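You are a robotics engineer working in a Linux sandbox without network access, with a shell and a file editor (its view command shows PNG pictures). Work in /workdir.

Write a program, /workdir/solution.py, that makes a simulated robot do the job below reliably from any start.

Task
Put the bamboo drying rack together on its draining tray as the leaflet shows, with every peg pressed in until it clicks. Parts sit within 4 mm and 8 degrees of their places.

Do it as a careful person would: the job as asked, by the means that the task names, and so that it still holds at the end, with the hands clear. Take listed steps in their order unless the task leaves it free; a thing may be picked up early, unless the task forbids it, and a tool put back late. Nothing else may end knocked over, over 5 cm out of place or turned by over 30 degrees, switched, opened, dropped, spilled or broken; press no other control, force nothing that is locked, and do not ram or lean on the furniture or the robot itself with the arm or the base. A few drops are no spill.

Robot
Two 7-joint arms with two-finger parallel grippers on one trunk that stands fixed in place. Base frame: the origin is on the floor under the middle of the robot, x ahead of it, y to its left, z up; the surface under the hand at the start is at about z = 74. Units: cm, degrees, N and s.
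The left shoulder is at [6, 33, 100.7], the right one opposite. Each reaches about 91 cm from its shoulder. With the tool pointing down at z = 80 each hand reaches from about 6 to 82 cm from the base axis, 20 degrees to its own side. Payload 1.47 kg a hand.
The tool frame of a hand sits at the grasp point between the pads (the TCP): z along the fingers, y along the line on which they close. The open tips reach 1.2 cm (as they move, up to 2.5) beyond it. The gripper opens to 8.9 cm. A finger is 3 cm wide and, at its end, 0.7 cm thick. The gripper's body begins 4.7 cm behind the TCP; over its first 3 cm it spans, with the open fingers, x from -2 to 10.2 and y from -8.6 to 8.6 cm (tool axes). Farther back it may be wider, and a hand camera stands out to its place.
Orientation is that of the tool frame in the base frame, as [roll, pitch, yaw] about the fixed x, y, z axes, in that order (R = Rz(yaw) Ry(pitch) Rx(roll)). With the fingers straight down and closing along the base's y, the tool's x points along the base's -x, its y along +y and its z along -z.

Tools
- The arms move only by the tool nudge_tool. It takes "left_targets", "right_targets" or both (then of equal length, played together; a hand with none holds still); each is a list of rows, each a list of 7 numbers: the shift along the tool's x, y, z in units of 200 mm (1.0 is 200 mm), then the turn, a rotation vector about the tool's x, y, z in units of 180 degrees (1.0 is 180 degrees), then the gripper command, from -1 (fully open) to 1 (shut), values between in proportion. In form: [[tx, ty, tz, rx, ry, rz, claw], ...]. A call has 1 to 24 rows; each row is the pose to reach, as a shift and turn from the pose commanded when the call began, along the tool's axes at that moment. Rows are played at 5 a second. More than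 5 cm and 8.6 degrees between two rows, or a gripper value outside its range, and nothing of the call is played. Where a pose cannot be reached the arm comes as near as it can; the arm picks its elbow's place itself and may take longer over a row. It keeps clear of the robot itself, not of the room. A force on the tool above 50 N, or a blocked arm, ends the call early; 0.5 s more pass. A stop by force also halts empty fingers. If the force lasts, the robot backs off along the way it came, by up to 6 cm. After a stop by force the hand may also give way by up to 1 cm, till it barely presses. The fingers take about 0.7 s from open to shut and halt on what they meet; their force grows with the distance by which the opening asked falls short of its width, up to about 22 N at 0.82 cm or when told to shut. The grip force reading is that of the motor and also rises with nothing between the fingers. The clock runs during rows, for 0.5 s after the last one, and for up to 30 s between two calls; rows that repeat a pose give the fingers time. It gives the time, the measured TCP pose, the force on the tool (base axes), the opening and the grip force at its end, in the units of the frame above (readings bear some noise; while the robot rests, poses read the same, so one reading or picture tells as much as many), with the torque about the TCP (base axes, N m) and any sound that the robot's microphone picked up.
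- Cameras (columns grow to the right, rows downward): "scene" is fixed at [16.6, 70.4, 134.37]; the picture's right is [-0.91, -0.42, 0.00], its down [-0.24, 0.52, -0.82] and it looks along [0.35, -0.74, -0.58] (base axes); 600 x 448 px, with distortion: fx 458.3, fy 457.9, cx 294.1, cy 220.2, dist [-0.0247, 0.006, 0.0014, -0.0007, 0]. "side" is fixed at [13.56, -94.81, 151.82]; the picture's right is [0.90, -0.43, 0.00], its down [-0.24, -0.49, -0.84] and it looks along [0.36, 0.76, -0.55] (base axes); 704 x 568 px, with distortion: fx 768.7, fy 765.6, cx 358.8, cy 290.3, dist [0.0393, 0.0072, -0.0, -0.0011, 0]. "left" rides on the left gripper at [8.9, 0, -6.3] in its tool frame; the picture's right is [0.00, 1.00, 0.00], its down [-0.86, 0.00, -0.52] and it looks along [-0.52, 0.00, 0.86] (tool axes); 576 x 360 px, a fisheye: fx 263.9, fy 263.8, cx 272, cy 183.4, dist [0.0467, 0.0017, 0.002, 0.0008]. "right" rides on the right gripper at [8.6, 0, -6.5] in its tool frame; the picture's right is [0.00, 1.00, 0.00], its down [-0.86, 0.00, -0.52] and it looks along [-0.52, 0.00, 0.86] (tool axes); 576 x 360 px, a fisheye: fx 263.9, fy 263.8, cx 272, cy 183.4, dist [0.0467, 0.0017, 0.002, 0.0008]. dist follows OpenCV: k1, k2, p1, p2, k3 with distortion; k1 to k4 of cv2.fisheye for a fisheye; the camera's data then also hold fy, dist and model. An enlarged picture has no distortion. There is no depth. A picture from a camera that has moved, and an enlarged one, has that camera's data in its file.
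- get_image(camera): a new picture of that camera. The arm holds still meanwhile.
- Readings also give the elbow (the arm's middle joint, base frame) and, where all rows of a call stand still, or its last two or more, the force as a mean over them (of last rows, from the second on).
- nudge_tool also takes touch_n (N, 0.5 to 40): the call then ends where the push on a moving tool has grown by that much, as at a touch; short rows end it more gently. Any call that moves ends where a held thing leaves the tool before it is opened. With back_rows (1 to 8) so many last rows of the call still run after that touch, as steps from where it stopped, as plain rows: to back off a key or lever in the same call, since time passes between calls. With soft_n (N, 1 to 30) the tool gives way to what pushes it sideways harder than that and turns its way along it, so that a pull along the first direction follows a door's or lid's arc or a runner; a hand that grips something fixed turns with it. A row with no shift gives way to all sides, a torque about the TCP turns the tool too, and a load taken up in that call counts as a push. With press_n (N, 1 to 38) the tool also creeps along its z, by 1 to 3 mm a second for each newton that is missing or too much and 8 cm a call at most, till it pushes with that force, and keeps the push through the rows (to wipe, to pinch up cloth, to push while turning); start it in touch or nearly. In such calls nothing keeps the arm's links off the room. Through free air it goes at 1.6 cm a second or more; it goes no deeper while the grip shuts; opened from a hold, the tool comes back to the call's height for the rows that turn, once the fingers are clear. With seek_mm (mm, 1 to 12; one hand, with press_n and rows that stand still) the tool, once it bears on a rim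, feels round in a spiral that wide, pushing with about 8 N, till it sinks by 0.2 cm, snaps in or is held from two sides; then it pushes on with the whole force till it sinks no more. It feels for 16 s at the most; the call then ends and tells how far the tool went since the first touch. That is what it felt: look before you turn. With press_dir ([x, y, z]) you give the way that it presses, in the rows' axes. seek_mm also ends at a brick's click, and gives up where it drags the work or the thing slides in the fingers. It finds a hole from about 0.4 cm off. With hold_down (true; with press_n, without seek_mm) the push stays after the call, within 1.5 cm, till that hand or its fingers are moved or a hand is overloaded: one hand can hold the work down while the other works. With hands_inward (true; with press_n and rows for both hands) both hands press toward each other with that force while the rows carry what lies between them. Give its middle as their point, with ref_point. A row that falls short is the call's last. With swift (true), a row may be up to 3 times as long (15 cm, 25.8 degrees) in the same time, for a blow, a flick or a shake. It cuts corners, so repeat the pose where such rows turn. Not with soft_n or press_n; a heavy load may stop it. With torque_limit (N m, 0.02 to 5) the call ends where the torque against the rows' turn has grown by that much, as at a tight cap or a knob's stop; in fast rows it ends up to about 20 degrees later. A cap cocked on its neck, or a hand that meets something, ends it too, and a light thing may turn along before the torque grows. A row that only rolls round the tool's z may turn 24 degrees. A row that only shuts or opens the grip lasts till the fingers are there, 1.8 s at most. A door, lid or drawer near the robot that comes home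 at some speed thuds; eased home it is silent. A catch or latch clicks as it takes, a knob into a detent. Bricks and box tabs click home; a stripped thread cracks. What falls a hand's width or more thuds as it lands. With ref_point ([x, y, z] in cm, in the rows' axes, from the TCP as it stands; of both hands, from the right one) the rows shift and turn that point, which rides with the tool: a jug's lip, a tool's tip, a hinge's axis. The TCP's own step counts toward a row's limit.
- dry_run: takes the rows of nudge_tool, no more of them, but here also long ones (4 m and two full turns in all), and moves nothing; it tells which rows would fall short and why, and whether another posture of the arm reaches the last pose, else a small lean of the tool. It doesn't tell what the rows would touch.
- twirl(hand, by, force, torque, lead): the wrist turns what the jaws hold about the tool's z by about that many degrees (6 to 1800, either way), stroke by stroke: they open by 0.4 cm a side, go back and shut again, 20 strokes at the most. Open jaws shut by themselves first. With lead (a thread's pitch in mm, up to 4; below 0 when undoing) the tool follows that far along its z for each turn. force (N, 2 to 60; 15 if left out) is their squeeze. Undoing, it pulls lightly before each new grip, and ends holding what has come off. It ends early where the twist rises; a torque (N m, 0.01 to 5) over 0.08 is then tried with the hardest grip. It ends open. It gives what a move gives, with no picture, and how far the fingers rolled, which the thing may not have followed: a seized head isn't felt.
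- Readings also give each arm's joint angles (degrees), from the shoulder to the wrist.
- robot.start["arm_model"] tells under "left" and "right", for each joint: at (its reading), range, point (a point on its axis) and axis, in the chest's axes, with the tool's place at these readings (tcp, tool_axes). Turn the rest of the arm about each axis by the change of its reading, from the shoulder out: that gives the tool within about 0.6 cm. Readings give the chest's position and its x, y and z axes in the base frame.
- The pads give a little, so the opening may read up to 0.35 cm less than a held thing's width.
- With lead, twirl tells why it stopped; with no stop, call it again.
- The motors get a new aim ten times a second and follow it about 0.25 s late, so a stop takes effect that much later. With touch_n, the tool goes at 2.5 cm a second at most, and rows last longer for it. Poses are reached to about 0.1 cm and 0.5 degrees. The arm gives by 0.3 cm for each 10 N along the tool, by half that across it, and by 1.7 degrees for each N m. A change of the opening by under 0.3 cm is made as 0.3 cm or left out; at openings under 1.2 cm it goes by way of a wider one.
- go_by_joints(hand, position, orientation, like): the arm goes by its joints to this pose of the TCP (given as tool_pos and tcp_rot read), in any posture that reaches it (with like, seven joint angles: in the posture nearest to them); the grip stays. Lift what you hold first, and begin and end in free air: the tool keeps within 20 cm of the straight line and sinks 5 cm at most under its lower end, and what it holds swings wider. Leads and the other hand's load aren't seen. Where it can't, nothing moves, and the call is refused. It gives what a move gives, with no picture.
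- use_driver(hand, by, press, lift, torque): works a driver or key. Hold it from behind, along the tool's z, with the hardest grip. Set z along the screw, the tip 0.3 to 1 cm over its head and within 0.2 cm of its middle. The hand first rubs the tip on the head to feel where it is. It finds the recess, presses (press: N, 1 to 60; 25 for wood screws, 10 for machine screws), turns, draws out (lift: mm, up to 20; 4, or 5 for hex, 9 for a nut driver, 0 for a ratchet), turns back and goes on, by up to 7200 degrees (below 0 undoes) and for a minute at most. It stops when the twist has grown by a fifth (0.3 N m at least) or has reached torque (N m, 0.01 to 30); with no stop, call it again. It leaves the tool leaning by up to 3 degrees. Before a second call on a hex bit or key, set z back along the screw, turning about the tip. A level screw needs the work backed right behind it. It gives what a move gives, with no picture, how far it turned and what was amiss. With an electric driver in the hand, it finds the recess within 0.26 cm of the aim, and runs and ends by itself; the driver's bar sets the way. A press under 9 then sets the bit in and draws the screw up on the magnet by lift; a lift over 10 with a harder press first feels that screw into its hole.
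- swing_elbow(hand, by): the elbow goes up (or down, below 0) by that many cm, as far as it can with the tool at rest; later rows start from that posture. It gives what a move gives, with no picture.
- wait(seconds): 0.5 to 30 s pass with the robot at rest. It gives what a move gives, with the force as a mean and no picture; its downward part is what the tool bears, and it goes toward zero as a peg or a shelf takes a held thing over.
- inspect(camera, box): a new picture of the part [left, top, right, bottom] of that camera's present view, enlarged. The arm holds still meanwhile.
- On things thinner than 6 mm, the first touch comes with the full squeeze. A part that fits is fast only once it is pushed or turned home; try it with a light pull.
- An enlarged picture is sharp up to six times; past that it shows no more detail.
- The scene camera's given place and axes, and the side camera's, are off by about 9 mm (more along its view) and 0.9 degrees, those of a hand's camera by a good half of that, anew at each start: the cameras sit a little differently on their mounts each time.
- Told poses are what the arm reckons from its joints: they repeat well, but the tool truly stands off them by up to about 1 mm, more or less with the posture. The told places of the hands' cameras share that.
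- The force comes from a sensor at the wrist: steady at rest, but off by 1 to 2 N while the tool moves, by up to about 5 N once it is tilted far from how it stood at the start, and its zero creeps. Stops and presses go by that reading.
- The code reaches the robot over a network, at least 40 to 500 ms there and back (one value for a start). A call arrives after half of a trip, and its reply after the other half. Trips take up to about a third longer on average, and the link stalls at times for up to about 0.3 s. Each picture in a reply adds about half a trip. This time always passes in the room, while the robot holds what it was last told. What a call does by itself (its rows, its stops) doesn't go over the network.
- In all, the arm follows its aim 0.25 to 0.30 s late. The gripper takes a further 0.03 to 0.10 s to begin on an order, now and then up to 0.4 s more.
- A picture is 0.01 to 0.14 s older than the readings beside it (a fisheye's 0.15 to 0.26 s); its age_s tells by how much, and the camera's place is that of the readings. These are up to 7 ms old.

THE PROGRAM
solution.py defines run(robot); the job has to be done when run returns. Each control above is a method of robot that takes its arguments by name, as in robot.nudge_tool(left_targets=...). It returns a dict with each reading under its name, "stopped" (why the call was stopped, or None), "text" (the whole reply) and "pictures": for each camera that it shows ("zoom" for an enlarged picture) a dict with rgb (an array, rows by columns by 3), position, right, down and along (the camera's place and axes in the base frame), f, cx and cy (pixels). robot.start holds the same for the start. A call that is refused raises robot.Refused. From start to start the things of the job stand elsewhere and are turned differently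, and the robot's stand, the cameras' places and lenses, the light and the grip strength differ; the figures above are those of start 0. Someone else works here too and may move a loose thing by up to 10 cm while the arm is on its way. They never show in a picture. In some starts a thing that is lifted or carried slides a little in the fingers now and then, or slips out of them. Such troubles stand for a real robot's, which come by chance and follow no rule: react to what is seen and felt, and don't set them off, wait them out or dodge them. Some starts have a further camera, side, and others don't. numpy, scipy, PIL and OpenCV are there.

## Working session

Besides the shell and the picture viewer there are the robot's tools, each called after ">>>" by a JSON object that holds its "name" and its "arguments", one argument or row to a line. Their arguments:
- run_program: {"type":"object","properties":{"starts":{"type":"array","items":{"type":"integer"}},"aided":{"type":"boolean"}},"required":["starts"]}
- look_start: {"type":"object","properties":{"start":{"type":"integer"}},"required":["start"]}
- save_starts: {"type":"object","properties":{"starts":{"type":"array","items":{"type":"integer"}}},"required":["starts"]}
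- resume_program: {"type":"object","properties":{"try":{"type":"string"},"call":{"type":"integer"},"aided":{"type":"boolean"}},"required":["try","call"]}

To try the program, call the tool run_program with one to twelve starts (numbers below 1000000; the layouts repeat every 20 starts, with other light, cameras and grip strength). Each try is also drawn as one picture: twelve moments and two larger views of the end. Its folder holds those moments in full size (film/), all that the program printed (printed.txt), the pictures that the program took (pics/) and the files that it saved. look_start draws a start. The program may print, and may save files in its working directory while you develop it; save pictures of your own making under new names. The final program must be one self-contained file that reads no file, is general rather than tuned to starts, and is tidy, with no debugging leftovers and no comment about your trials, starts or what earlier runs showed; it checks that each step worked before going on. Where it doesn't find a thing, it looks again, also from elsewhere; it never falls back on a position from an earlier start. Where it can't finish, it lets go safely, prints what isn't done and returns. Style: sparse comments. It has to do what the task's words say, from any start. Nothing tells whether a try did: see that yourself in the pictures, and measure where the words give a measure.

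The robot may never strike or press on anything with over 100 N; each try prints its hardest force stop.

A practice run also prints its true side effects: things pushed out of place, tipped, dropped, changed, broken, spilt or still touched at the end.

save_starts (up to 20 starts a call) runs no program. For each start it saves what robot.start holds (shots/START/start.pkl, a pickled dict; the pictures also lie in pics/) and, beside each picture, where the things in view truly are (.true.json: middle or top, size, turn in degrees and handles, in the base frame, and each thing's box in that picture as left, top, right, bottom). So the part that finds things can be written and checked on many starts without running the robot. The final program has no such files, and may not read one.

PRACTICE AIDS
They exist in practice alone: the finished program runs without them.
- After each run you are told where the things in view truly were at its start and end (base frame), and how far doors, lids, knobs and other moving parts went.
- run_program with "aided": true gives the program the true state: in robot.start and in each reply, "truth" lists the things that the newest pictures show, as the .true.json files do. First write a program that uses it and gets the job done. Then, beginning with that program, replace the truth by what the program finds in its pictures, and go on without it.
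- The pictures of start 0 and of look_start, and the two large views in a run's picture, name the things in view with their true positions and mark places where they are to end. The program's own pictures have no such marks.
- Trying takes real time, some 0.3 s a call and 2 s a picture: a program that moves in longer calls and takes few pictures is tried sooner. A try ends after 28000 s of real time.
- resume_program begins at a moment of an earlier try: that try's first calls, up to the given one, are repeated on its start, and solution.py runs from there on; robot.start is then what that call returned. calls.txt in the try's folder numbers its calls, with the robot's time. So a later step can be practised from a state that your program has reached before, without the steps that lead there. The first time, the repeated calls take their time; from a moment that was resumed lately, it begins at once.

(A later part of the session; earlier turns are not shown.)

View /workdir/tmp/scene0.png

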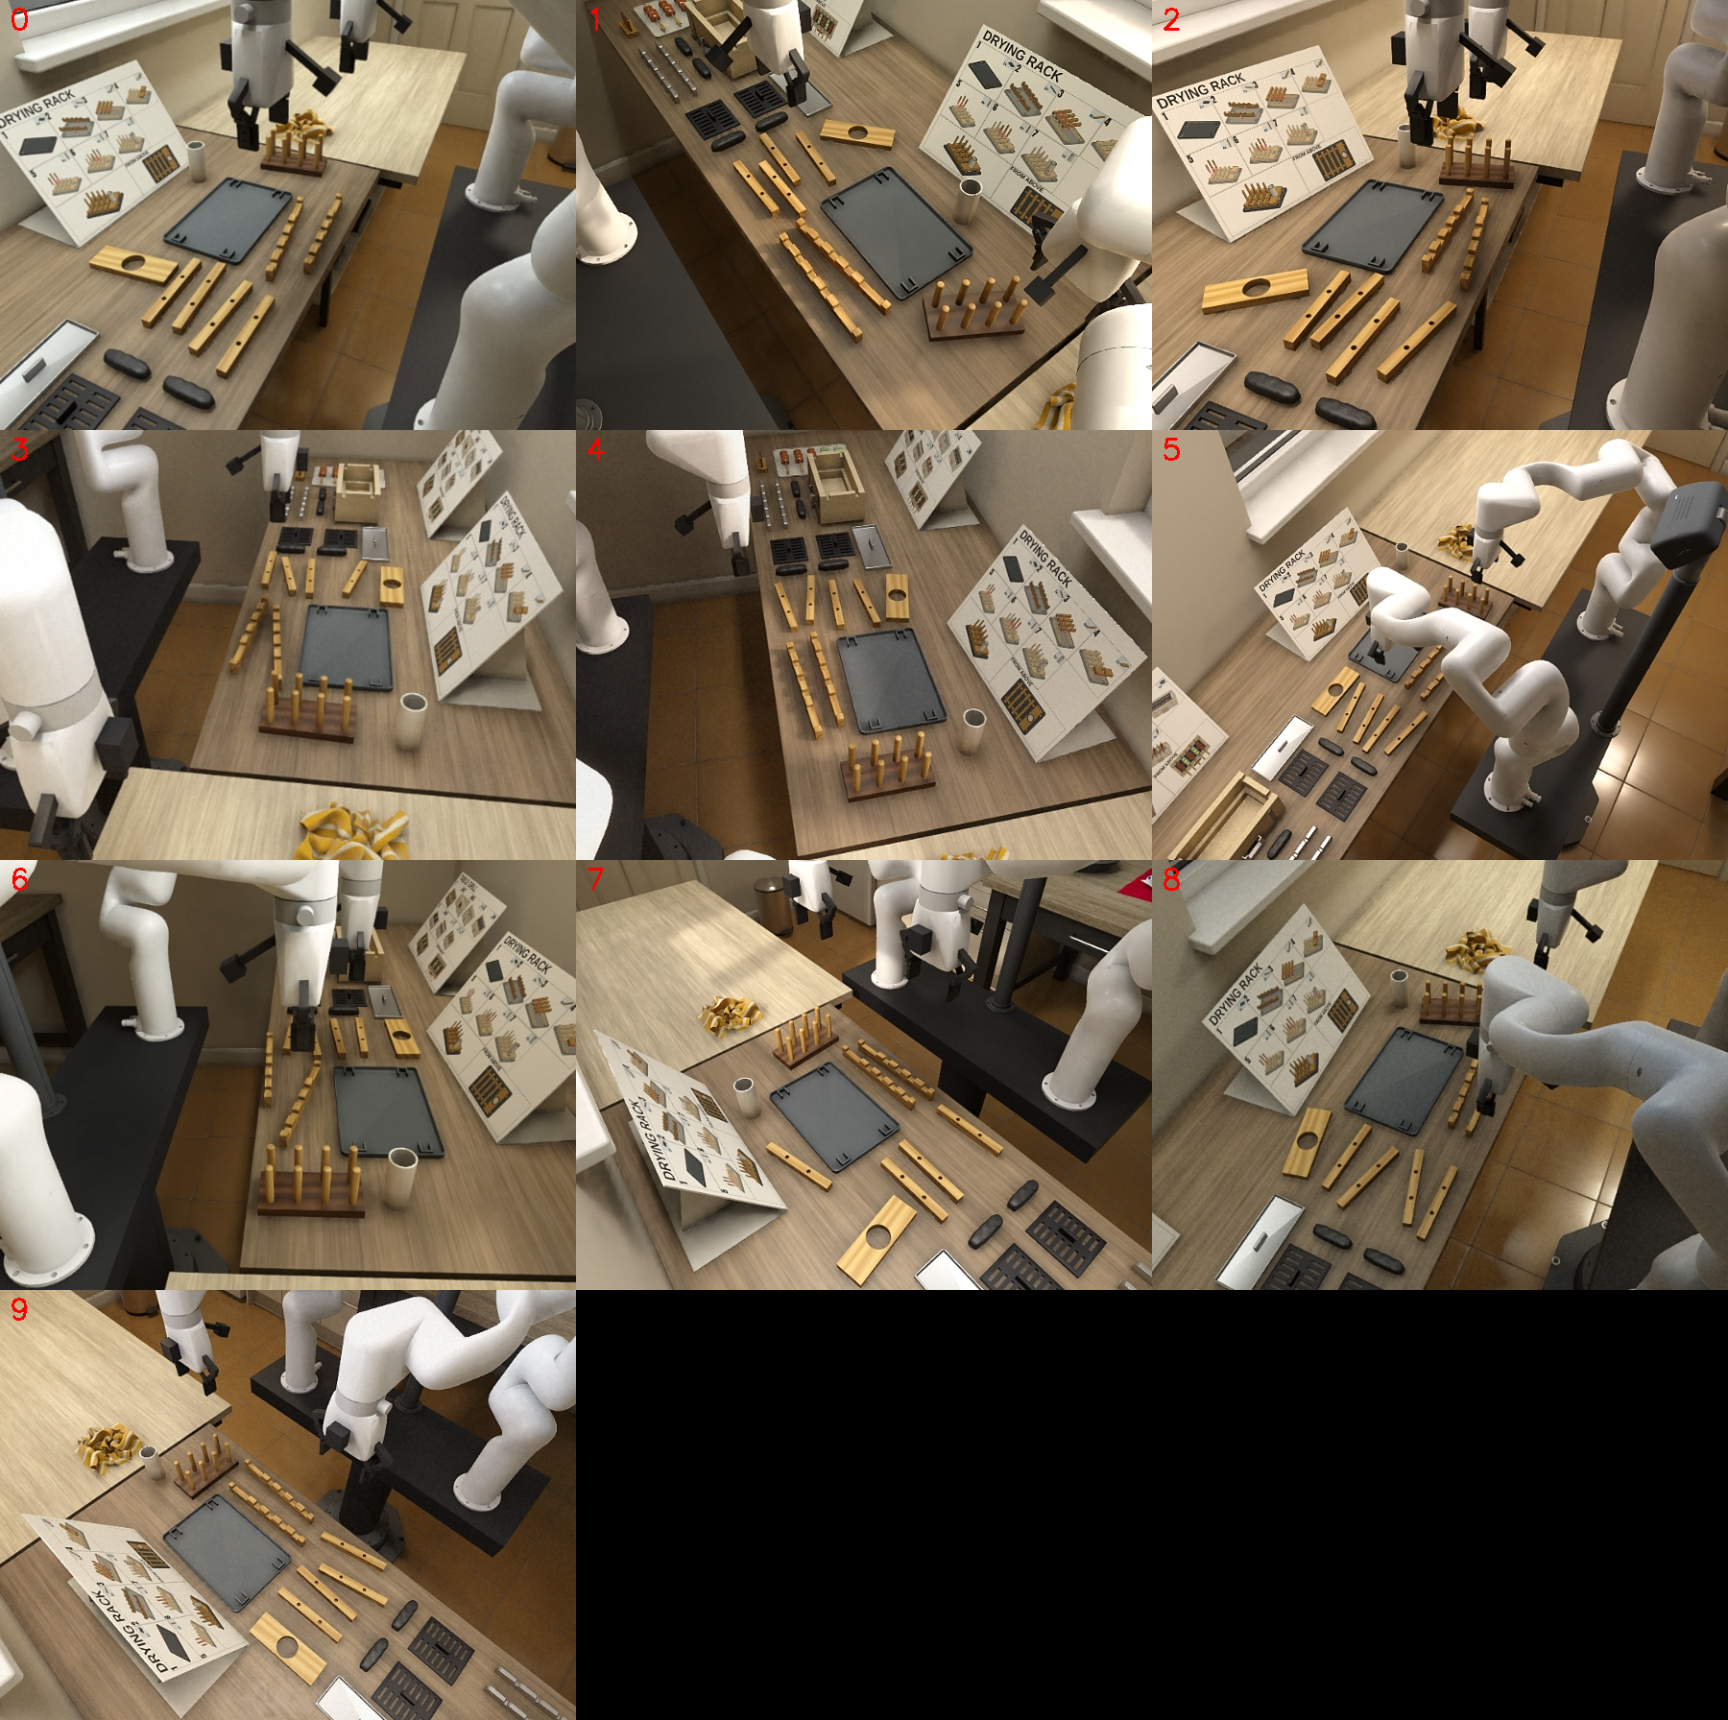

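View /workdir/tmp/scene1.png

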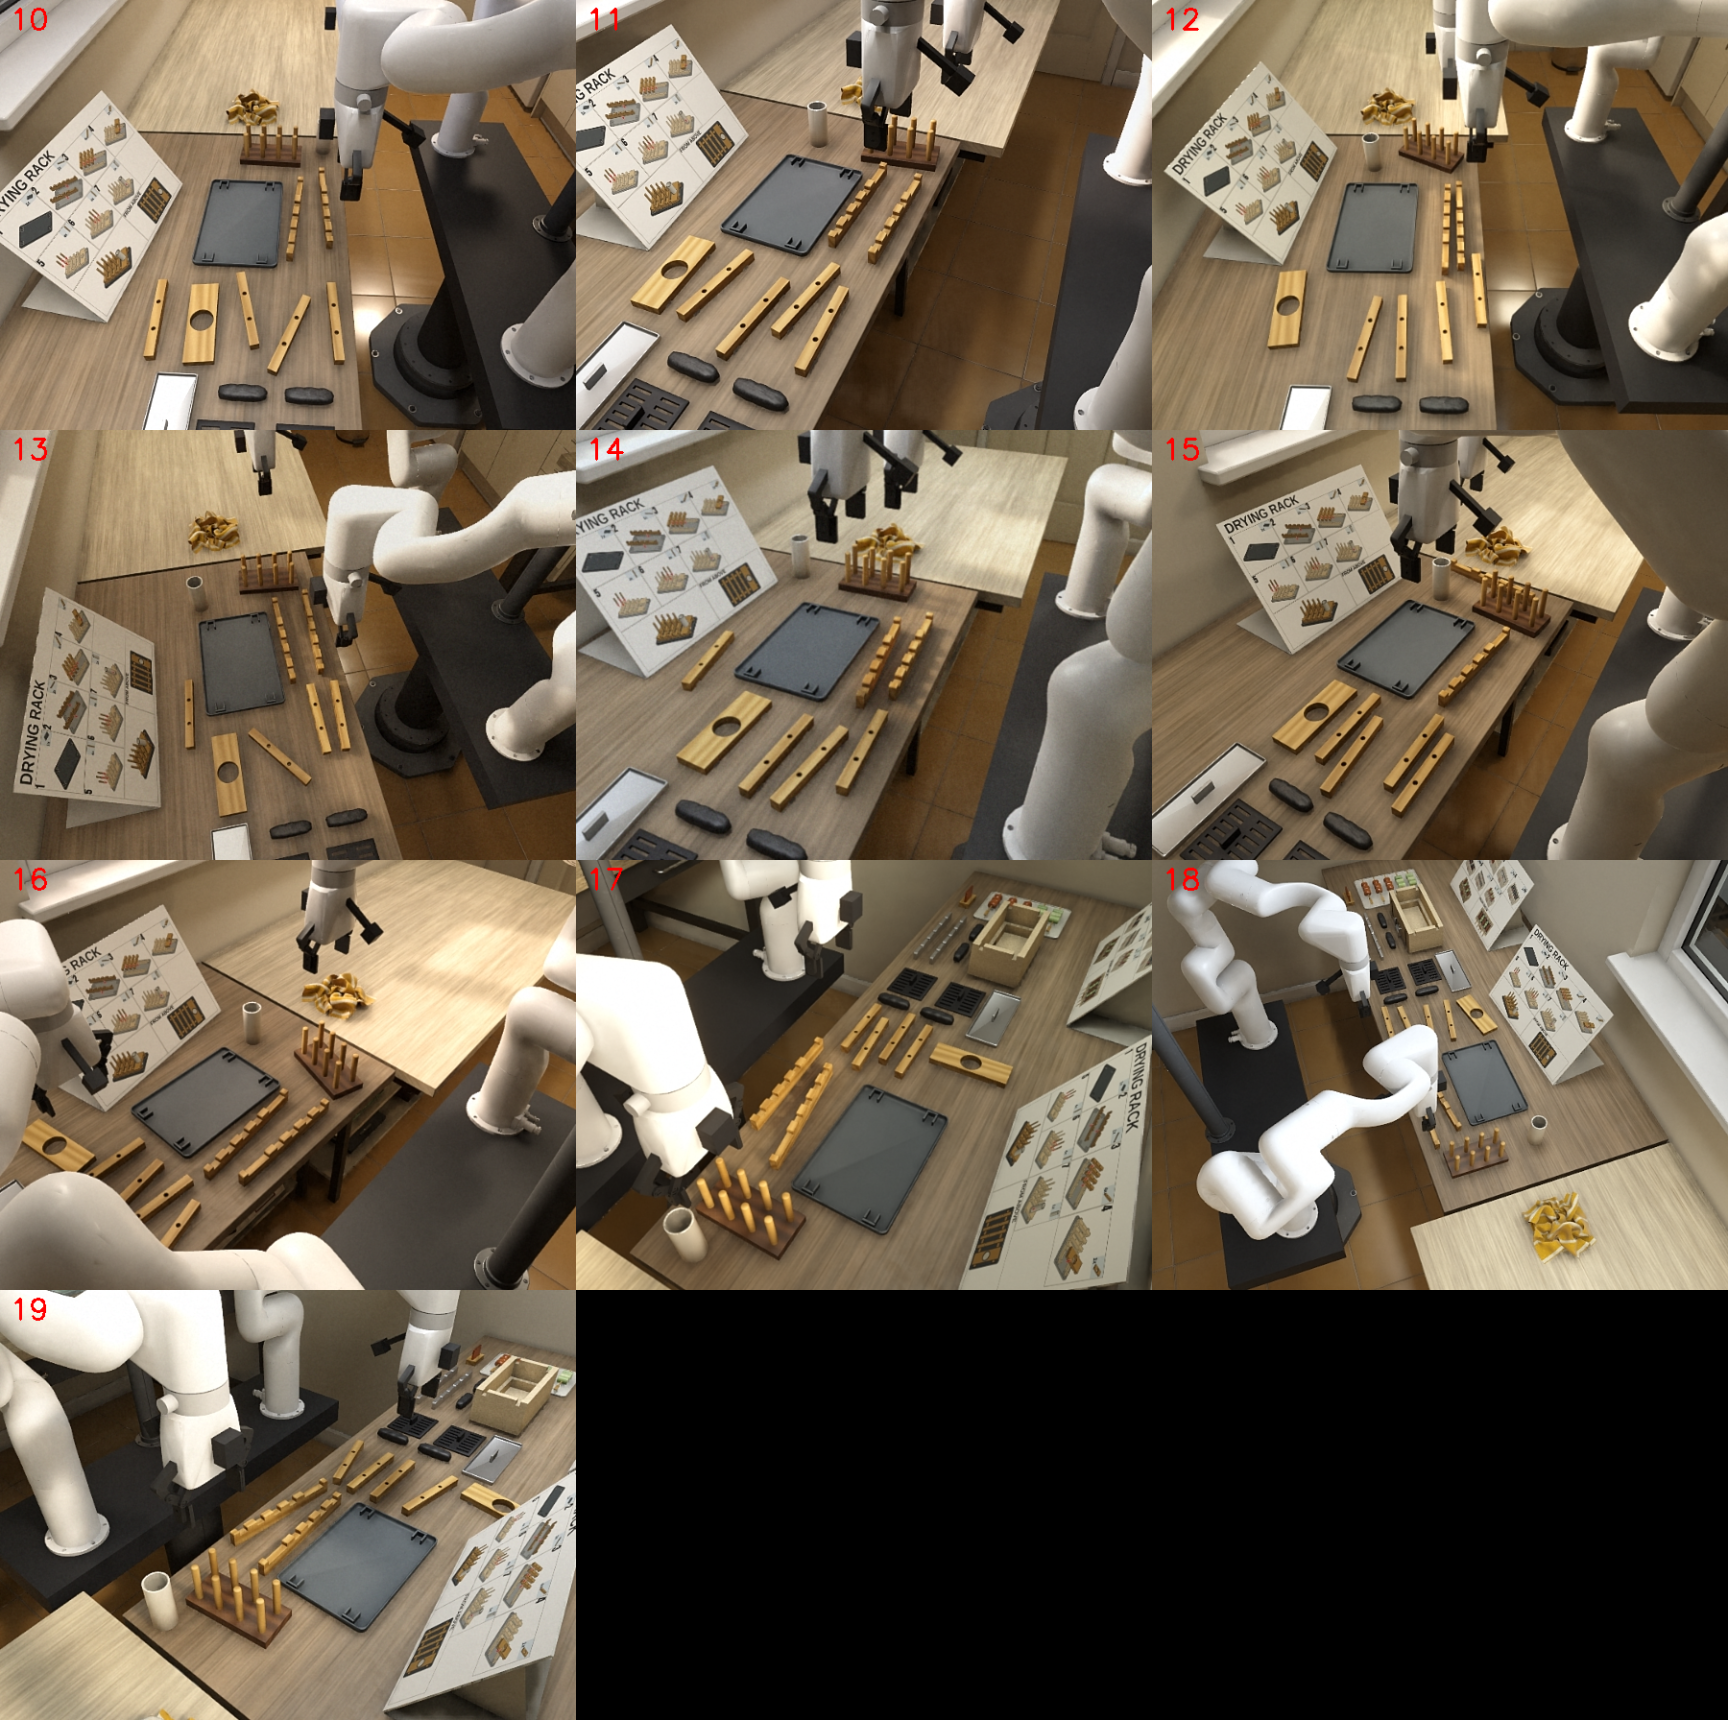

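```bash
cd /workdir; cat > solution.py <<'E'
import numpy as np, cv2
def run(robot):
    print([m for m in dir(robot) if not m.startswith('_')])
    print(robot.start.get('truth'))
    boxes={'a':[415,95,645,375],'b':[455,105,565,215],'c':[520,140,630,250],'d':[425,165,535,275],'e':[475,235,585,345],'f':[280,255,460,395],'g':[205,280,345,420]}
    for k,b in boxes.items():
        r=robot.inspect(camera='side',box=b)
        p=r['pictures']['zoom']
        print(k,{a:(v.shape if a=='rgb' else v) for a,v in p.items()}, r['time'])
        cv2.imwrite(f'z_{k}.png',p['rgb'][:,:,::-1])
    print(r['text'])
E
```

```text
(no output)
```

>>> {"name": "run_program", "arguments": {
  "starts": [0],
  "aided": true
}}

```text
start 0: the program crashed; ended at 0 s after 1 calls; force stops 0; side effects: none; picture: runs/002_start0/film.png
truly, at the start (base frame, cm): notched rail middle [38.6, -1.6, 75.6], turned -85.0 degrees; notched rail middle [45.3, 3.5, 75.6], turned -81.0 degrees; drilled slat middle [40.7, 29.5, 75.0], turned -1.0 degrees; drilled slat middle [46.4, 28.0, 75.0], turned -3.0 degrees; drilled slat middle [52.5, 25.6, 75.0], turned 4.0 degrees; drilled slat middle [57.8, 26.6, 75.0], turned 2.0 degrees; cup shelf middle [69.3, 24.1, 74.8], turned -84.0 degrees; chopstick cup middle [76.6, -10.1, 79.0], turned -35.0 degrees; bamboo peg middle [49.9, -25.7, 79.1], turned -81.0 degrees; bamboo peg middle [50.6, -30.2, 79.1], turned -81.0 degrees; bamboo peg middle [54.3, -25.0, 79.1], turned -81.0 degrees; bamboo peg middle [55.0, -29.5, 79.1], turned -81.0 degrees; bamboo peg middle [58.6, -24.3, 79.1], turned -81.0 degrees; bamboo peg middle [59.3, -28.7, 79.1], turned -81.0 degrees; bamboo peg middle [62.9, -23.6, 79.1], turned -81.0 degrees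; bamboo peg middle [63.7, -28.0, 79.1], turned -81.0 degrees
truly, at the end (base frame, cm): notched rail middle [38.6, -1.6, 75.6], turned -85.0 degrees; notched rail middle [45.3, 3.5, 75.6], turned -81.0 degrees; drilled slat middle [40.7, 29.5, 75.0], turned -1.0 degrees; drilled slat middle [46.4, 28.0, 75.0], turned -3.0 degrees; drilled slat middle [52.5, 25.6, 75.0], turned 4.0 degrees; drilled slat middle [57.8, 26.6, 75.0], turned 2.0 degrees; cup shelf middle [69.3, 24.1, 74.8], turned -84.0 degrees; chopstick cup middle [76.6, -10.1, 79.0], turned -35.0 degrees; bamboo peg middle [49.9, -25.7, 79.1], turned -81.0 degrees; bamboo peg middle [50.6, -30.2, 79.1], turned -81.0 degrees; bamboo peg middle [54.3, -25.0, 79.1], turned -81.0 degrees; bamboo peg middle [55.0, -29.5, 79.1], turned -81.0 degrees; bamboo peg middle [58.6, -24.3, 79.1], turned -81.0 degrees; bamboo peg middle [59.3, -28.7, 79.1], turned -81.0 degrees; bamboo peg middle [62.9, -23.6, 79.1], turned -81.0 degrees; bamboo peg middle [63.7, -28.0, 79.1], turned -81.0 degrees
ilt': 0, 'foot_top_z': [74.0, 77.2]}, {'name': 'notched rail', 'centre': [45.3, 3.5, 75.6], 'size': [26.0, 1.4, 3.2], 'yaw': -81.0, 'tilt': 0, 'foot_top_z': [74.0, 77.2]}, {'name': 'drilled slat', 'centre': [40.7, 29.5, 75.0], 'size': [1.8, 17.0, 2.0], 'yaw': -1.0, 'tilt': 0, 'foot_top_z': [74.0, 76.0]}, {'name': 'drilled slat', 'centre': [46.4, 28.0, 75.0], 'size': [1.8, 17.0, 2.0], 'yaw': -3.0, 'tilt': 0, 'foot_top_z': [74.0, 76.0]}, {'name': 'drilled slat', 'centre': [52.5, 25.6, 75.0], 'size': [1.8, 17.0, 2.0], 'yaw': 4.0, 'tilt': 0, 'foot_top_z': [74.0, 76.0]}, {'name': 'drilled slat', 'centre': [57.8, 26.6, 75.0], 'size': [1.8, 17.0, 2.0], 'yaw': 2.0, 'tilt': 0, 'foot_top_z': [74.0, 76.0]}, {'name': 'cup shelf',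 'centre': [69.3, 24.1, 74.8], 'size': [5.6, 17.0, 1.6], 'yaw': -84.0, 'tilt': 0, 'foot_top_z': [74.0, 75.6]}, {'name': 'chopstick cup', 'centre': [76.6, -10.1, 79.0], 'size': [4.4, 4.4, 10.0], 'yaw': -35.0, 'tilt': 0, 'foot_top_z': [74.0, 84.0]}, {'name': 'bamboo peg', 'centre': [49.9, -25.7, 79.1], 'size': [1.3, 1.3, 8.5], 'yaw': -81.0, 'tilt': 0, 'foot_top_z': [74.9, 83.4]}, {'name': 'bamboo peg', 'centre': [50.6, -30.2, 79.1], 'size': [1.3, 1.3, 8.5], 'yaw': -81.0, 'tilt': 0, 'foot_top_z': [74.9, 83.4]}, {'name': 'bamboo peg', 'centre': [54.3, -25.0, 79.1], 'size': [1.3, 1.3, 8.5], 'yaw': -81.0, 'tilt': 0, 'foot_top_z': [74.9, 83.4]}, {'name': 'bamboo peg', 'centre': [55.0, -29.5, 79.1], 'size': [1.3, 1.3, 8.5], 'yaw': -81.0, 'tilt': 0, 'foot_top_z': [74.9, 83.4]}, {'name': 'bamboo peg', 'centre': [58.6, -24.3, 79.1], 'size': [1.3, 1.3, 8.5], 'yaw': -81.0, 'tilt': 0, 'foot_top_z': [74.9, 83.4]}, {'name': 'bamboo peg', 'centre': [59.3, -28.7, 79.1], 'size': [1.3, 1.3, 8.5], 'yaw': -81.0, 'tilt': 0, 'foot_top_z': [74.9, 83.4]}, {'name': 'bamboo peg', 'centre': [62.9, -23.6, 79.1], 'size': [1.3, 1.3, 8.5], 'yaw': -81.0, 'tilt': 0, 'foot_top_z': [74.9, 83.4]}, {'name': 'bamboo peg', 'centre': [63.7, -28.0, 79.1], 'size': [1.3, 1.3, 8.5], 'yaw': -81.0, 'tilt': 0, 'foot_top_z': [74.9, 83.4]}]
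Traceback (most recent call last):
  File "solution.py", line 9, in run
    print(k,{a:(v.shape if a=='rgb' else v) for a,v in p.items()}, r['time'])
                                                                   ~^^^^^^^^
KeyError: 'time'
```

```bash
cd /workdir; sed -i "s/, r\['time'\])/, [k for k in r])/" solution.py; head -c 600 runs/002_start0/printed.txt; ls -R runs/002_start0
```

```text
['Refused', 'start']
[{'name': 'notched rail', 'centre': [38.6, -1.6, 75.6], 'size': [26.0, 1.4, 3.2], 'yaw': -85.0, 'tilt': 0, 'foot_top_z': [74.0, 77.2]}, {'name': 'notched rail', 'centre': [45.3, 3.5, 75.6], 'size': [26.0, 1.4, 3.2], 'yaw': -81.0, 'tilt': 0, 'foot_top_z': [74.0, 77.2]}, {'name': 'drilled slat', 'centre': [40.7, 29.5, 75.0], 'size': [1.8, 17.0, 2.0], 'yaw': -1.0, 'tilt': 0, 'foot_top_z': [74.0, 76.0]}, {'name': 'drilled slat', 'centre': [46.4, 28.0, 75.0], 'size': [1.8, 17.0, 2.0], 'yaw': -3.0, 'tilt': 0, 'foot_top_z': [74.0, 76.0]}, {'name': 'drilled slat', 'centre': [52.5,runs/002_start0:
calls.txt
film
film.png
pics
printed.txt
solution.py

runs/002_start0/film:
00_0s.png
01_0s.png
02_0s.png
03_0s.png
04_0s.png
05_0s.png
06_0s.png
07_0s.png
08_0s.png
09_0s.png
10_0s.png
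11_0s.png

runs/002_start0/pics:
000_left.json
000_left.png
000_right.json
000_right.png
000_scene.json
000_scene.png
000_side.json
000_side.png
001_zoom.json
001_zoom.png
```

>>> {"name": "run_program", "arguments": {
  "starts": [0],
  "aided": true
}}

```text
start 0: the program ran to its end; ended at 2 s after 7 calls; force stops 0; side effects: none; picture: runs/003_start0/film.png
truly, at the start (base frame, cm): notched rail middle [38.6, -1.6, 75.6], turned -85.0 degrees; notched rail middle [45.3, 3.5, 75.6], turned -81.0 degrees; drilled slat middle [40.7, 29.5, 75.0], turned -1.0 degrees; drilled slat middle [46.4, 28.0, 75.0], turned -3.0 degrees; drilled slat middle [52.5, 25.6, 75.0], turned 4.0 degrees; drilled slat middle [57.8, 26.6, 75.0], turned 2.0 degrees; cup shelf middle [69.3, 24.1, 74.8], turned -84.0 degrees; chopstick cup middle [76.6, -10.1, 79.0], turned -35.0 degrees; bamboo peg middle [49.9, -25.7, 79.1], turned -81.0 degrees; bamboo peg middle [50.6, -30.2, 79.1], turned -81.0 degrees; bamboo peg middle [54.3, -25.0, 79.1], turned -81.0 degrees; bamboo peg middle [55.0, -29.5, 79.1], turned -81.0 degrees; bamboo peg middle [58.6, -24.3, 79.1], turned -81.0 degrees; bamboo peg middle [59.3, -28.7, 79.1], turned -81.0 degrees; bamboo peg middle [62.9, -23.6, 79.1], turned -81.0 degrees; bamboo peg middle [63.7, -28.0, 79.1], turned -81.0 degrees
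truly, at the end (base frame, cm): notched rail middle [38.6, -1.6, 75.6], turned -85.0 degrees; notched rail middle [45.3, 3.5, 75.6], turned -81.0 degrees; drilled slat middle [40.7, 29.5, 75.0], turned -1.0 degrees; drilled slat middle [46.4, 28.0, 75.0], turned -3.0 degrees; drilled slat middle [52.5, 25.6, 75.0], turned 4.0 degrees; drilled slat middle [57.8, 26.6, 75.0], turned 2.0 degrees; cup shelf middle [69.3, 24.1, 74.8], turned -84.0 degrees; chopstick cup middle [76.6, -10.1, 79.0], turned -35.0 degrees; bamboo peg middle [49.9, -25.7, 79.1], turned -81.0 degrees; bamboo peg middle [50.6, -30.2, 79.1], turned -81.0 degrees; bamboo peg middle [54.3, -25.0, 79.1], turned -81.0 degrees; bamboo peg middle [55.0, -29.5, 79.1], turned -81.0 degrees; bamboo peg middle [58.6, -24.3, 79.1], turned -81.0 degrees; bamboo peg middle [59.3, -28.7, 79.1], turned -81.0 degrees; bamboo peg middle [62.9, -23.6, 79.1], turned -81.0 degrees; bamboo peg middle [63.7, -28.0, 79.1], turned -81.0 degrees
9, 83.4]}]
a {'position': array([ 13.56, -94.81, 151.82]), 'right': array([ 0.9025, -0.4308,  0.    ]), 'down': array([-0.2355, -0.4933, -0.8374]), 'along': array([ 0.3607,  0.7557, -0.5466]), 'f': 1560.4, 'cx': 5.7, 'cy': 396.9, 'age_s': 0.126, 'rgb': (570, 704, 3)} ['stopped', 'text', '2.03 times; it has an f, cx and cy of its own', 'truth', 'pictures']
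b {'position': array([ 13.56, -94.81, 151.82]), 'right': array([ 0.9025, -0.4308,  0.    ]), 'down': array([-0.2355, -0.4933, -0.8374]), 'along': array([ 0.3607,  0.7557, -0.5466]), 'f': 3977.0, 'cx': -428.7, 'cy': 959.8, 'age_s': 0.097, 'rgb': (570, 704, 3)} ['stopped', 'text', '5.17 times; it has an f, cx and cy of its own', 'truth', 'pictures']
c {'position': array([ 13.56, -94.81, 151.82]), 'right': array([ 0.9025, -0.4308,  0.    ]), 'down': array([-0.2355, -0.4933, -0.8374]), 'along': array([ 0.3607,  0.7557, -0.5466]), 'f': 3974.0, 'cx': -762.2, 'cy': 777.8, 'age_s': 0.114, 'rgb': (570, 704, 3)} ['stopped', 'text', '5.17 times; it has an f, cx and cy of its own', 'truth', 'pictures']
d {'position': array([ 13.56, -94.81, 151.82]), 'right': array([ 0.9025, -0.4308,  0.    ]), 'down': array([-0.2355, -0.4933, -0.8374]), 'along': array([ 0.3607,  0.7557, -0.5466]), 'f': 3971.1, 'cx': -273.5, 'cy': 648.9, 'age_s': 0.121, 'rgb': (570, 704, 3)} ['stopped', 'text', '5.17 times; it has an f, cx and cy of its own', 'truth', 'pictures']
e {'position': array([ 13.56, -94.81, 151.82]), 'right': array([ 0.9025, -0.4308,  0.    ]), 'down': array([-0.2355, -0.4933, -0.8374]), 'along': array([ 0.3607,  0.7557, -0.5466]), 'f': 3968.2, 'cx': -530.3, 'cy': 286.4, 'age_s': 0.102, 'rgb': (570, 704, 3)} ['stopped', 'text', '5.16 times; it has an f, cx and cy of its own', 'truth', 'pictures']
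f {'position': array([ 13.56, -94.81, 151.82]), 'right': array([ 0.9025, -0.4308,  0.    ]), 'down': array([-0.2355, -0.4933, -0.8374]), 'along': array([ 0.3607,  0.7557, -0.5466]), 'f': 3008.2, 'cx': 307.9, 'cy': 148.6, 'age_s': 0.099, 'rgb': (570, 704, 3)} ['stopped', 'text', '3.91 times; it has an f, cx and cy of its own', 'truth', 'pictures']
g {'position': array([ 13.56, -94.81, 151.82]), 'right': array([ 0.9025, -0.4308,  0.    ]), 'down': array([-0.2355, -0.4933, -0.8374]), 'along': array([ 0.3607,  0.7557, -0.5466]), 'f': 3118.2, 'cx': 691.1, 'cy': 42.0, 'age_s': 0.08, 'rgb': (570, 704, 3)} ['stopped', 'text', '4.06 times; it has an f, cx and cy of its own', 'truth', 'pictures']
4.06 times; it has an f, cx and cy of its own
```

```bash
cd /workdir; ls runs/003_start0; python3 -c "
import cv2,numpy as np
L=[cv2.imread(f'runs/003_start0/z_{k}.png') for k in 'bcde']
cv2.imwrite('tmp/a.png',np.vstack([np.hstack(L[:2]),np.hstack(L[2:])]))
L=[cv2.imread(f'runs/003_start0/z_{k}.png') for k in 'fg']
cv2.imwrite('tmp/b.png',np.hstack(L))
"
```

```text
calls.txt
film
film.png
pics
printed.txt
solution.py
z_a.png
z_b.png
z_c.png
z_d.png
z_e.png
z_f.png
z_g.png
```

View /workdir/tmp/a.png

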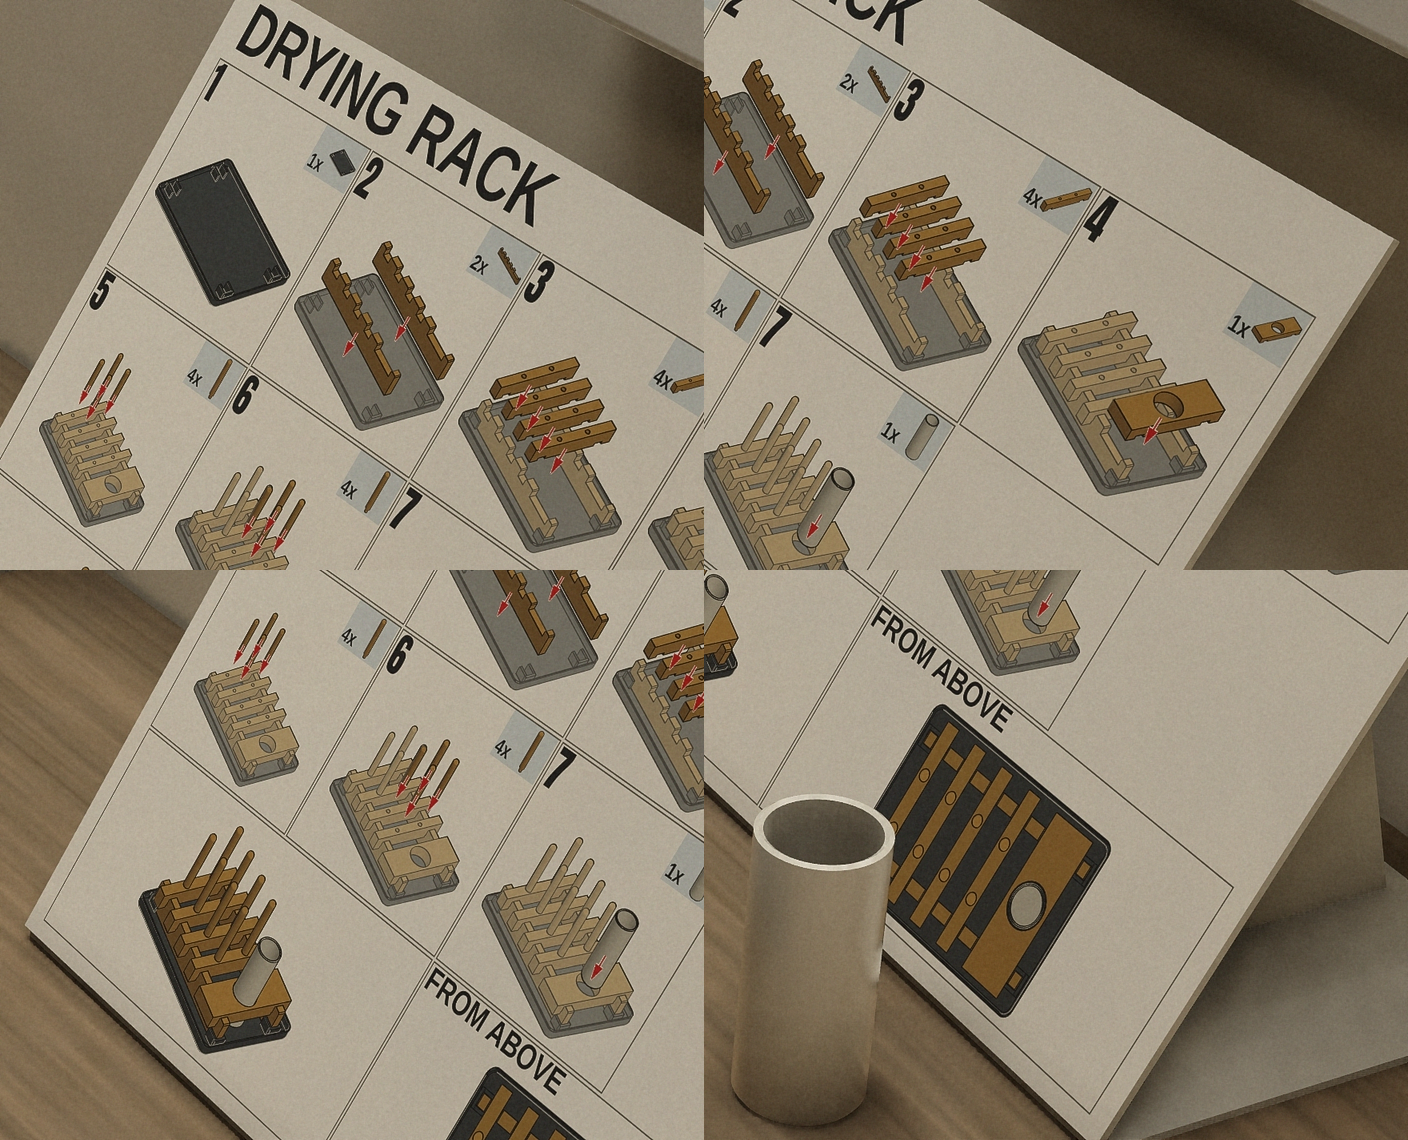

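View /workdir/tmp/b.png

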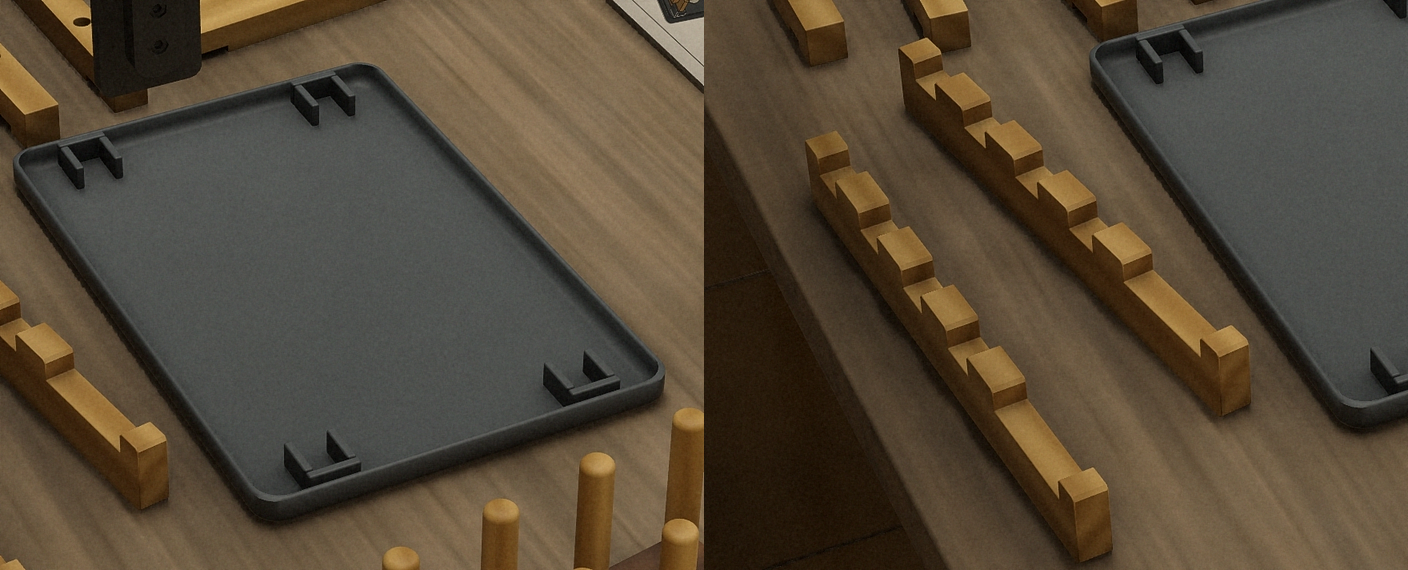

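```bash
cd /workdir; mkdir -p dev; cat > dev/base0.py <<'E'
import numpy as np, cv2, time, pickle
from scipy.spatial.transform import Rotation as Rot
def Rtool(psi=0,pitch=0,roll=0):
    base=np.array([[-1,0,0],[0,1,0],[0,0,-1.]])
    return Rot.from_euler('z',psi,degrees=True).as_matrix()@Rot.from_euler('y',pitch,degrees=True).as_matrix()@Rot.from_euler('x',roll,degrees=True).as_matrix()@base
class Arm:
    def __init__(s,robot,side):
        s.r=robot; s.side=side; s.upd(robot.start); s.claw=-1
    def upd(s,r):
        s.last=r
        s.p=np.array(r[s.side+'_tool_pos'],float); s.R=Rot.from_euler('xyz',r[s.side+'_tcp_rot'],degrees=True).as_matrix()
    def rows(s,p,R,claw,step=4.5,astep=8):
        d=s.R.T@(np.array(p,float)-s.p); w=Rot.from_matrix(s.R.T@R).as_rotvec(degrees=True)
        n=int(max(1,np.ceil(np.linalg.norm(d)/step),np.ceil(np.linalg.norm(w)/astep)))
        return [[*map(float,d*k/n/20),*map(float,w*k/n/180),claw] for k in range(1,n+1)]
    def move(s,p,R=None,claw=None,hold=1,step=4.5,**kw):
        if R is None: R=s.R
        if claw is not None: s.claw=claw
        rows=s.rows(p,R,s.claw,step); rows=(rows+[rows[-1]]*hold)[:24]
        t=time.time()
        r=s.r.nudge_tool(**{s.side+'_targets':rows},**kw); s.upd(r)
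        print(s.side,'n',len(rows),'t',r['time'],'real %.1f'%(time.time()-t),'pos',s.p,'err',np.round(s.p-p,2),np.round(Rot.from_matrix(R.T@s.R).as_rotvec(degrees=True),2),'w',r[s.side+'_width'],'F',r[s.side+'_ft_force'],'J',r[s.side+'_joint angles'],r['stopped'],list(r.get('pictures',{})))
        return r
E
cat dev/base0.py > solution.py; cat >> solution.py <<'E'
def run(robot):
    L=Arm(robot,'left'); Rr=Arm(robot,'right')
    log=[]
    def shot(a,box=None):
        t=time.time()
        r=robot.get_image(camera=a.side) if box is None else robot.inspect(camera=a.side,box=box)
        p=list(r['pictures'].values())[0]
        print('shot %.1f'%(time.time()-t),list(r['pictures']),{k:v for k,v in p.items() if k!='rgb'},p['rgb'].shape,r['text'])
        log.append((a.side,a.p.copy(),a.R.copy(),p))
    r=Rr.move([40,-35,105],Rtool(0))
    print(r['text']); print([k for k in r])
    r=L.move([50,2,92],Rtool(0,25))
    r=L.move([50,2,92],Rtool(0,25))
    shot(L); shot(L,[150,40,400,260]); shot(L,[0,0,576,360])
    L.move([50,27,90],Rtool(10,25)); shot(L); shot(L,[180,60,380,220])
    print(robot.dry_run(left_targets=L.rows([50,27,90],Rtool(-40,0),-1))['text'])
    print(robot.dry_run(left_targets=L.rows([85,27,78],Rtool(90,0),-1))['text'])
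    print(robot.wait(seconds=0.5)['text'])
    pickle.dump(log,open('log.pkl','wb'))
E
```

```text
(no output)
```

>>> {"name": "run_program", "arguments": {
  "starts": [0],
  "aided": true
}}

```text
start 0: the program ran to its end; ended at 11 s after 12 calls; force stops 0; side effects: none; picture: runs/004_start0/film.png
truly, at the start (base frame, cm): notched rail middle [38.6, -1.6, 75.6], turned -85.0 degrees; notched rail middle [45.3, 3.5, 75.6], turned -81.0 degrees; drilled slat middle [40.7, 29.5, 75.0], turned -1.0 degrees; drilled slat middle [46.4, 28.0, 75.0], turned -3.0 degrees; drilled slat middle [52.5, 25.6, 75.0], turned 4.0 degrees; drilled slat middle [57.8, 26.6, 75.0], turned 2.0 degrees; cup shelf middle [69.3, 24.1, 74.8], turned -84.0 degrees; chopstick cup middle [76.6, -10.1, 79.0], turned -35.0 degrees; bamboo peg middle [49.9, -25.7, 79.1], turned -81.0 degrees; bamboo peg middle [50.6, -30.2, 79.1], turned -81.0 degrees; bamboo peg middle [54.3, -25.0, 79.1], turned -81.0 degrees; bamboo peg middle [55.0, -29.5, 79.1], turned -81.0 degrees; bamboo peg middle [58.6, -24.3, 79.1], turned -81.0 degrees; bamboo peg middle [59.3, -28.7, 79.1], turned -81.0 degrees; bamboo peg middle [62.9, -23.6, 79.1], turned -81.0 degrees; bamboo peg middle [63.7, -28.0, 79.1], turned -81.0 degrees
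truly, at the end (base frame, cm): notched rail middle [38.6, -1.6, 75.6], turned -85.0 degrees; notched rail middle [45.3, 3.5, 75.6], turned -81.0 degrees; drilled slat middle [40.7, 29.5, 75.0], turned -1.0 degrees; drilled slat middle [46.4, 28.0, 75.0], turned -3.0 degrees; drilled slat middle [52.5, 25.6, 75.0], turned 4.0 degrees; drilled slat middle [57.8, 26.6, 75.0], turned 2.0 degrees; cup shelf middle [69.3, 24.1, 74.8], turned -84.0 degrees; chopstick cup middle [76.6, -10.1, 79.0], turned -35.0 degrees; bamboo peg middle [49.9, -25.7, 79.1], turned -81.0 degrees; bamboo peg middle [50.6, -30.2, 79.1], turned -81.0 degrees; bamboo peg middle [54.3, -25.0, 79.1], turned -81.0 degrees; bamboo peg middle [55.0, -29.5, 79.1], turned -81.0 degrees; bamboo peg middle [58.6, -24.3, 79.1], turned -81.0 degrees; bamboo peg middle [59.3, -28.7, 79.1], turned -81.0 degrees; bamboo peg middle [62.9, -23.6, 79.1], turned -81.0 degrees; bamboo peg middle [63.7, -28.0, 79.1], turned -81.0 degrees
fy': 263.8, 'dist': array([0.0467, 0.0017, 0.002 , 0.0008]), 'model': 'fisheye', 'age_s': 0.183} (360, 576, 3) taken
shot 1.9 ['zoom'] {'position': array([ 44.59,   2.05, 101.61]), 'right': array([-0.0018,  1.    , -0.0015]), 'down': array([0.9942, 0.0019, 0.1077]), 'along': array([ 0.1077, -0.0013, -0.9942]), 'f': 516.1, 'cx': 279.9, 'cy': 371.2, 'age_s': 0.193} (576, 576, 3) 1.96 times; it has an f, cx and cy of its own
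shot 2.4 ['zoom'] {'position': array([ 44.59,   2.05, 101.61]), 'right': array([-0.0018,  1.    , -0.0015]), 'down': array([0.9942, 0.0019, 0.1078]), 'along': array([ 0.1078, -0.0013, -0.9942]), 'f': 134.3, 'cx': 287.8, 'cy': 287.8, 'age_s': 0.167} (576, 576, 3) 0.51 times; it has an f, cx and cy of its own
left n 7 t 8.5 real 3.2 pos [50.09 26.97 89.96] err [ 0.09 -0.03 -0.04] [-0.03  0.    0.27] w 8.87 F [0.1, 0.2, -0.2] J [22.4, 19.8, -20.3, 102.7, 11.7, 83.7, -172.4] None []
shot 1.6 ['left'] {'position': array([44.74, 26.06, 99.51]), 'right': array([-0.1684,  0.9858, -0.002 ]), 'down': array([0.9802, 0.1677, 0.1055]), 'along': array([ 0.1043,  0.0158, -0.9944]), 'f': 263.9, 'cx': 272.0, 'cy': 183.4, 'fy': 263.8, 'dist': array([0.0467, 0.0017, 0.002 , 0.0008]), 'model': 'fisheye', 'age_s': 0.168} (360, 576, 3) taken
shot 2.0 ['zoom'] {'position': array([44.74, 26.06, 99.51]), 'right': array([-0.1684,  0.9858, -0.002 ]), 'down': array([0.9802, 0.1676, 0.1057]), 'along': array([ 0.1044,  0.0159, -0.9944]), 'f': 679.2, 'cx': 262.6, 'cy': 416.8, 'age_s': 0.166} (576, 576, 3) 2.57 times; it has an f, cx and cy of its own
every row is in reach
left hand would fall short: row 9, 10, 11 (row 9: the arm is stretched; short by 3.1 cm and 7.0 degrees; no clear posture reaches the last pose from here)
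time: 10.8
left_tool_pos: [50.1, 26.94, 89.97]
left_tcp_rot: [-179.9, -25.0, -170.3]
left_ft_force: [0.1, 0.2, -0.2]
left_mean force: [0.19, 0.14, -0.21]
left_wrist_torque: [-0.02, 0.03, 0.02]
left_width: 8.87
left_grip_force: 0.1
left_joint angles: [22.4, 19.8, -20.3, 102.6, 11.7, 83.7, -172.4]
left_elbow: [20.1, 29.1, 126.6]
right_tool_pos: [39.99, -34.98, 105.0]
right_tcp_rot: [-180.0, 0.1, -180.0]
right_ft_force: [0.2, 0.0, 0.1]
right_mean force: [0.15, -0.01, 0.07]
right_wrist_torque: [0.0, 0.02, -0.01]
right_width: 8.87
right_grip_force: 0.1
right_joint angles: [66.9, -48.6, -47.4, 126.6, -33.6, 90.7, -149.4]
right_elbow: [1.81, -52.61, 122.69]
chest position: [-0.0, 0.0, 100.71]
chest axes: [[1.0, 0.0, 0.0], [0.0, 1.0, 0.0], [0.0, 0.0, 1.0]]
```

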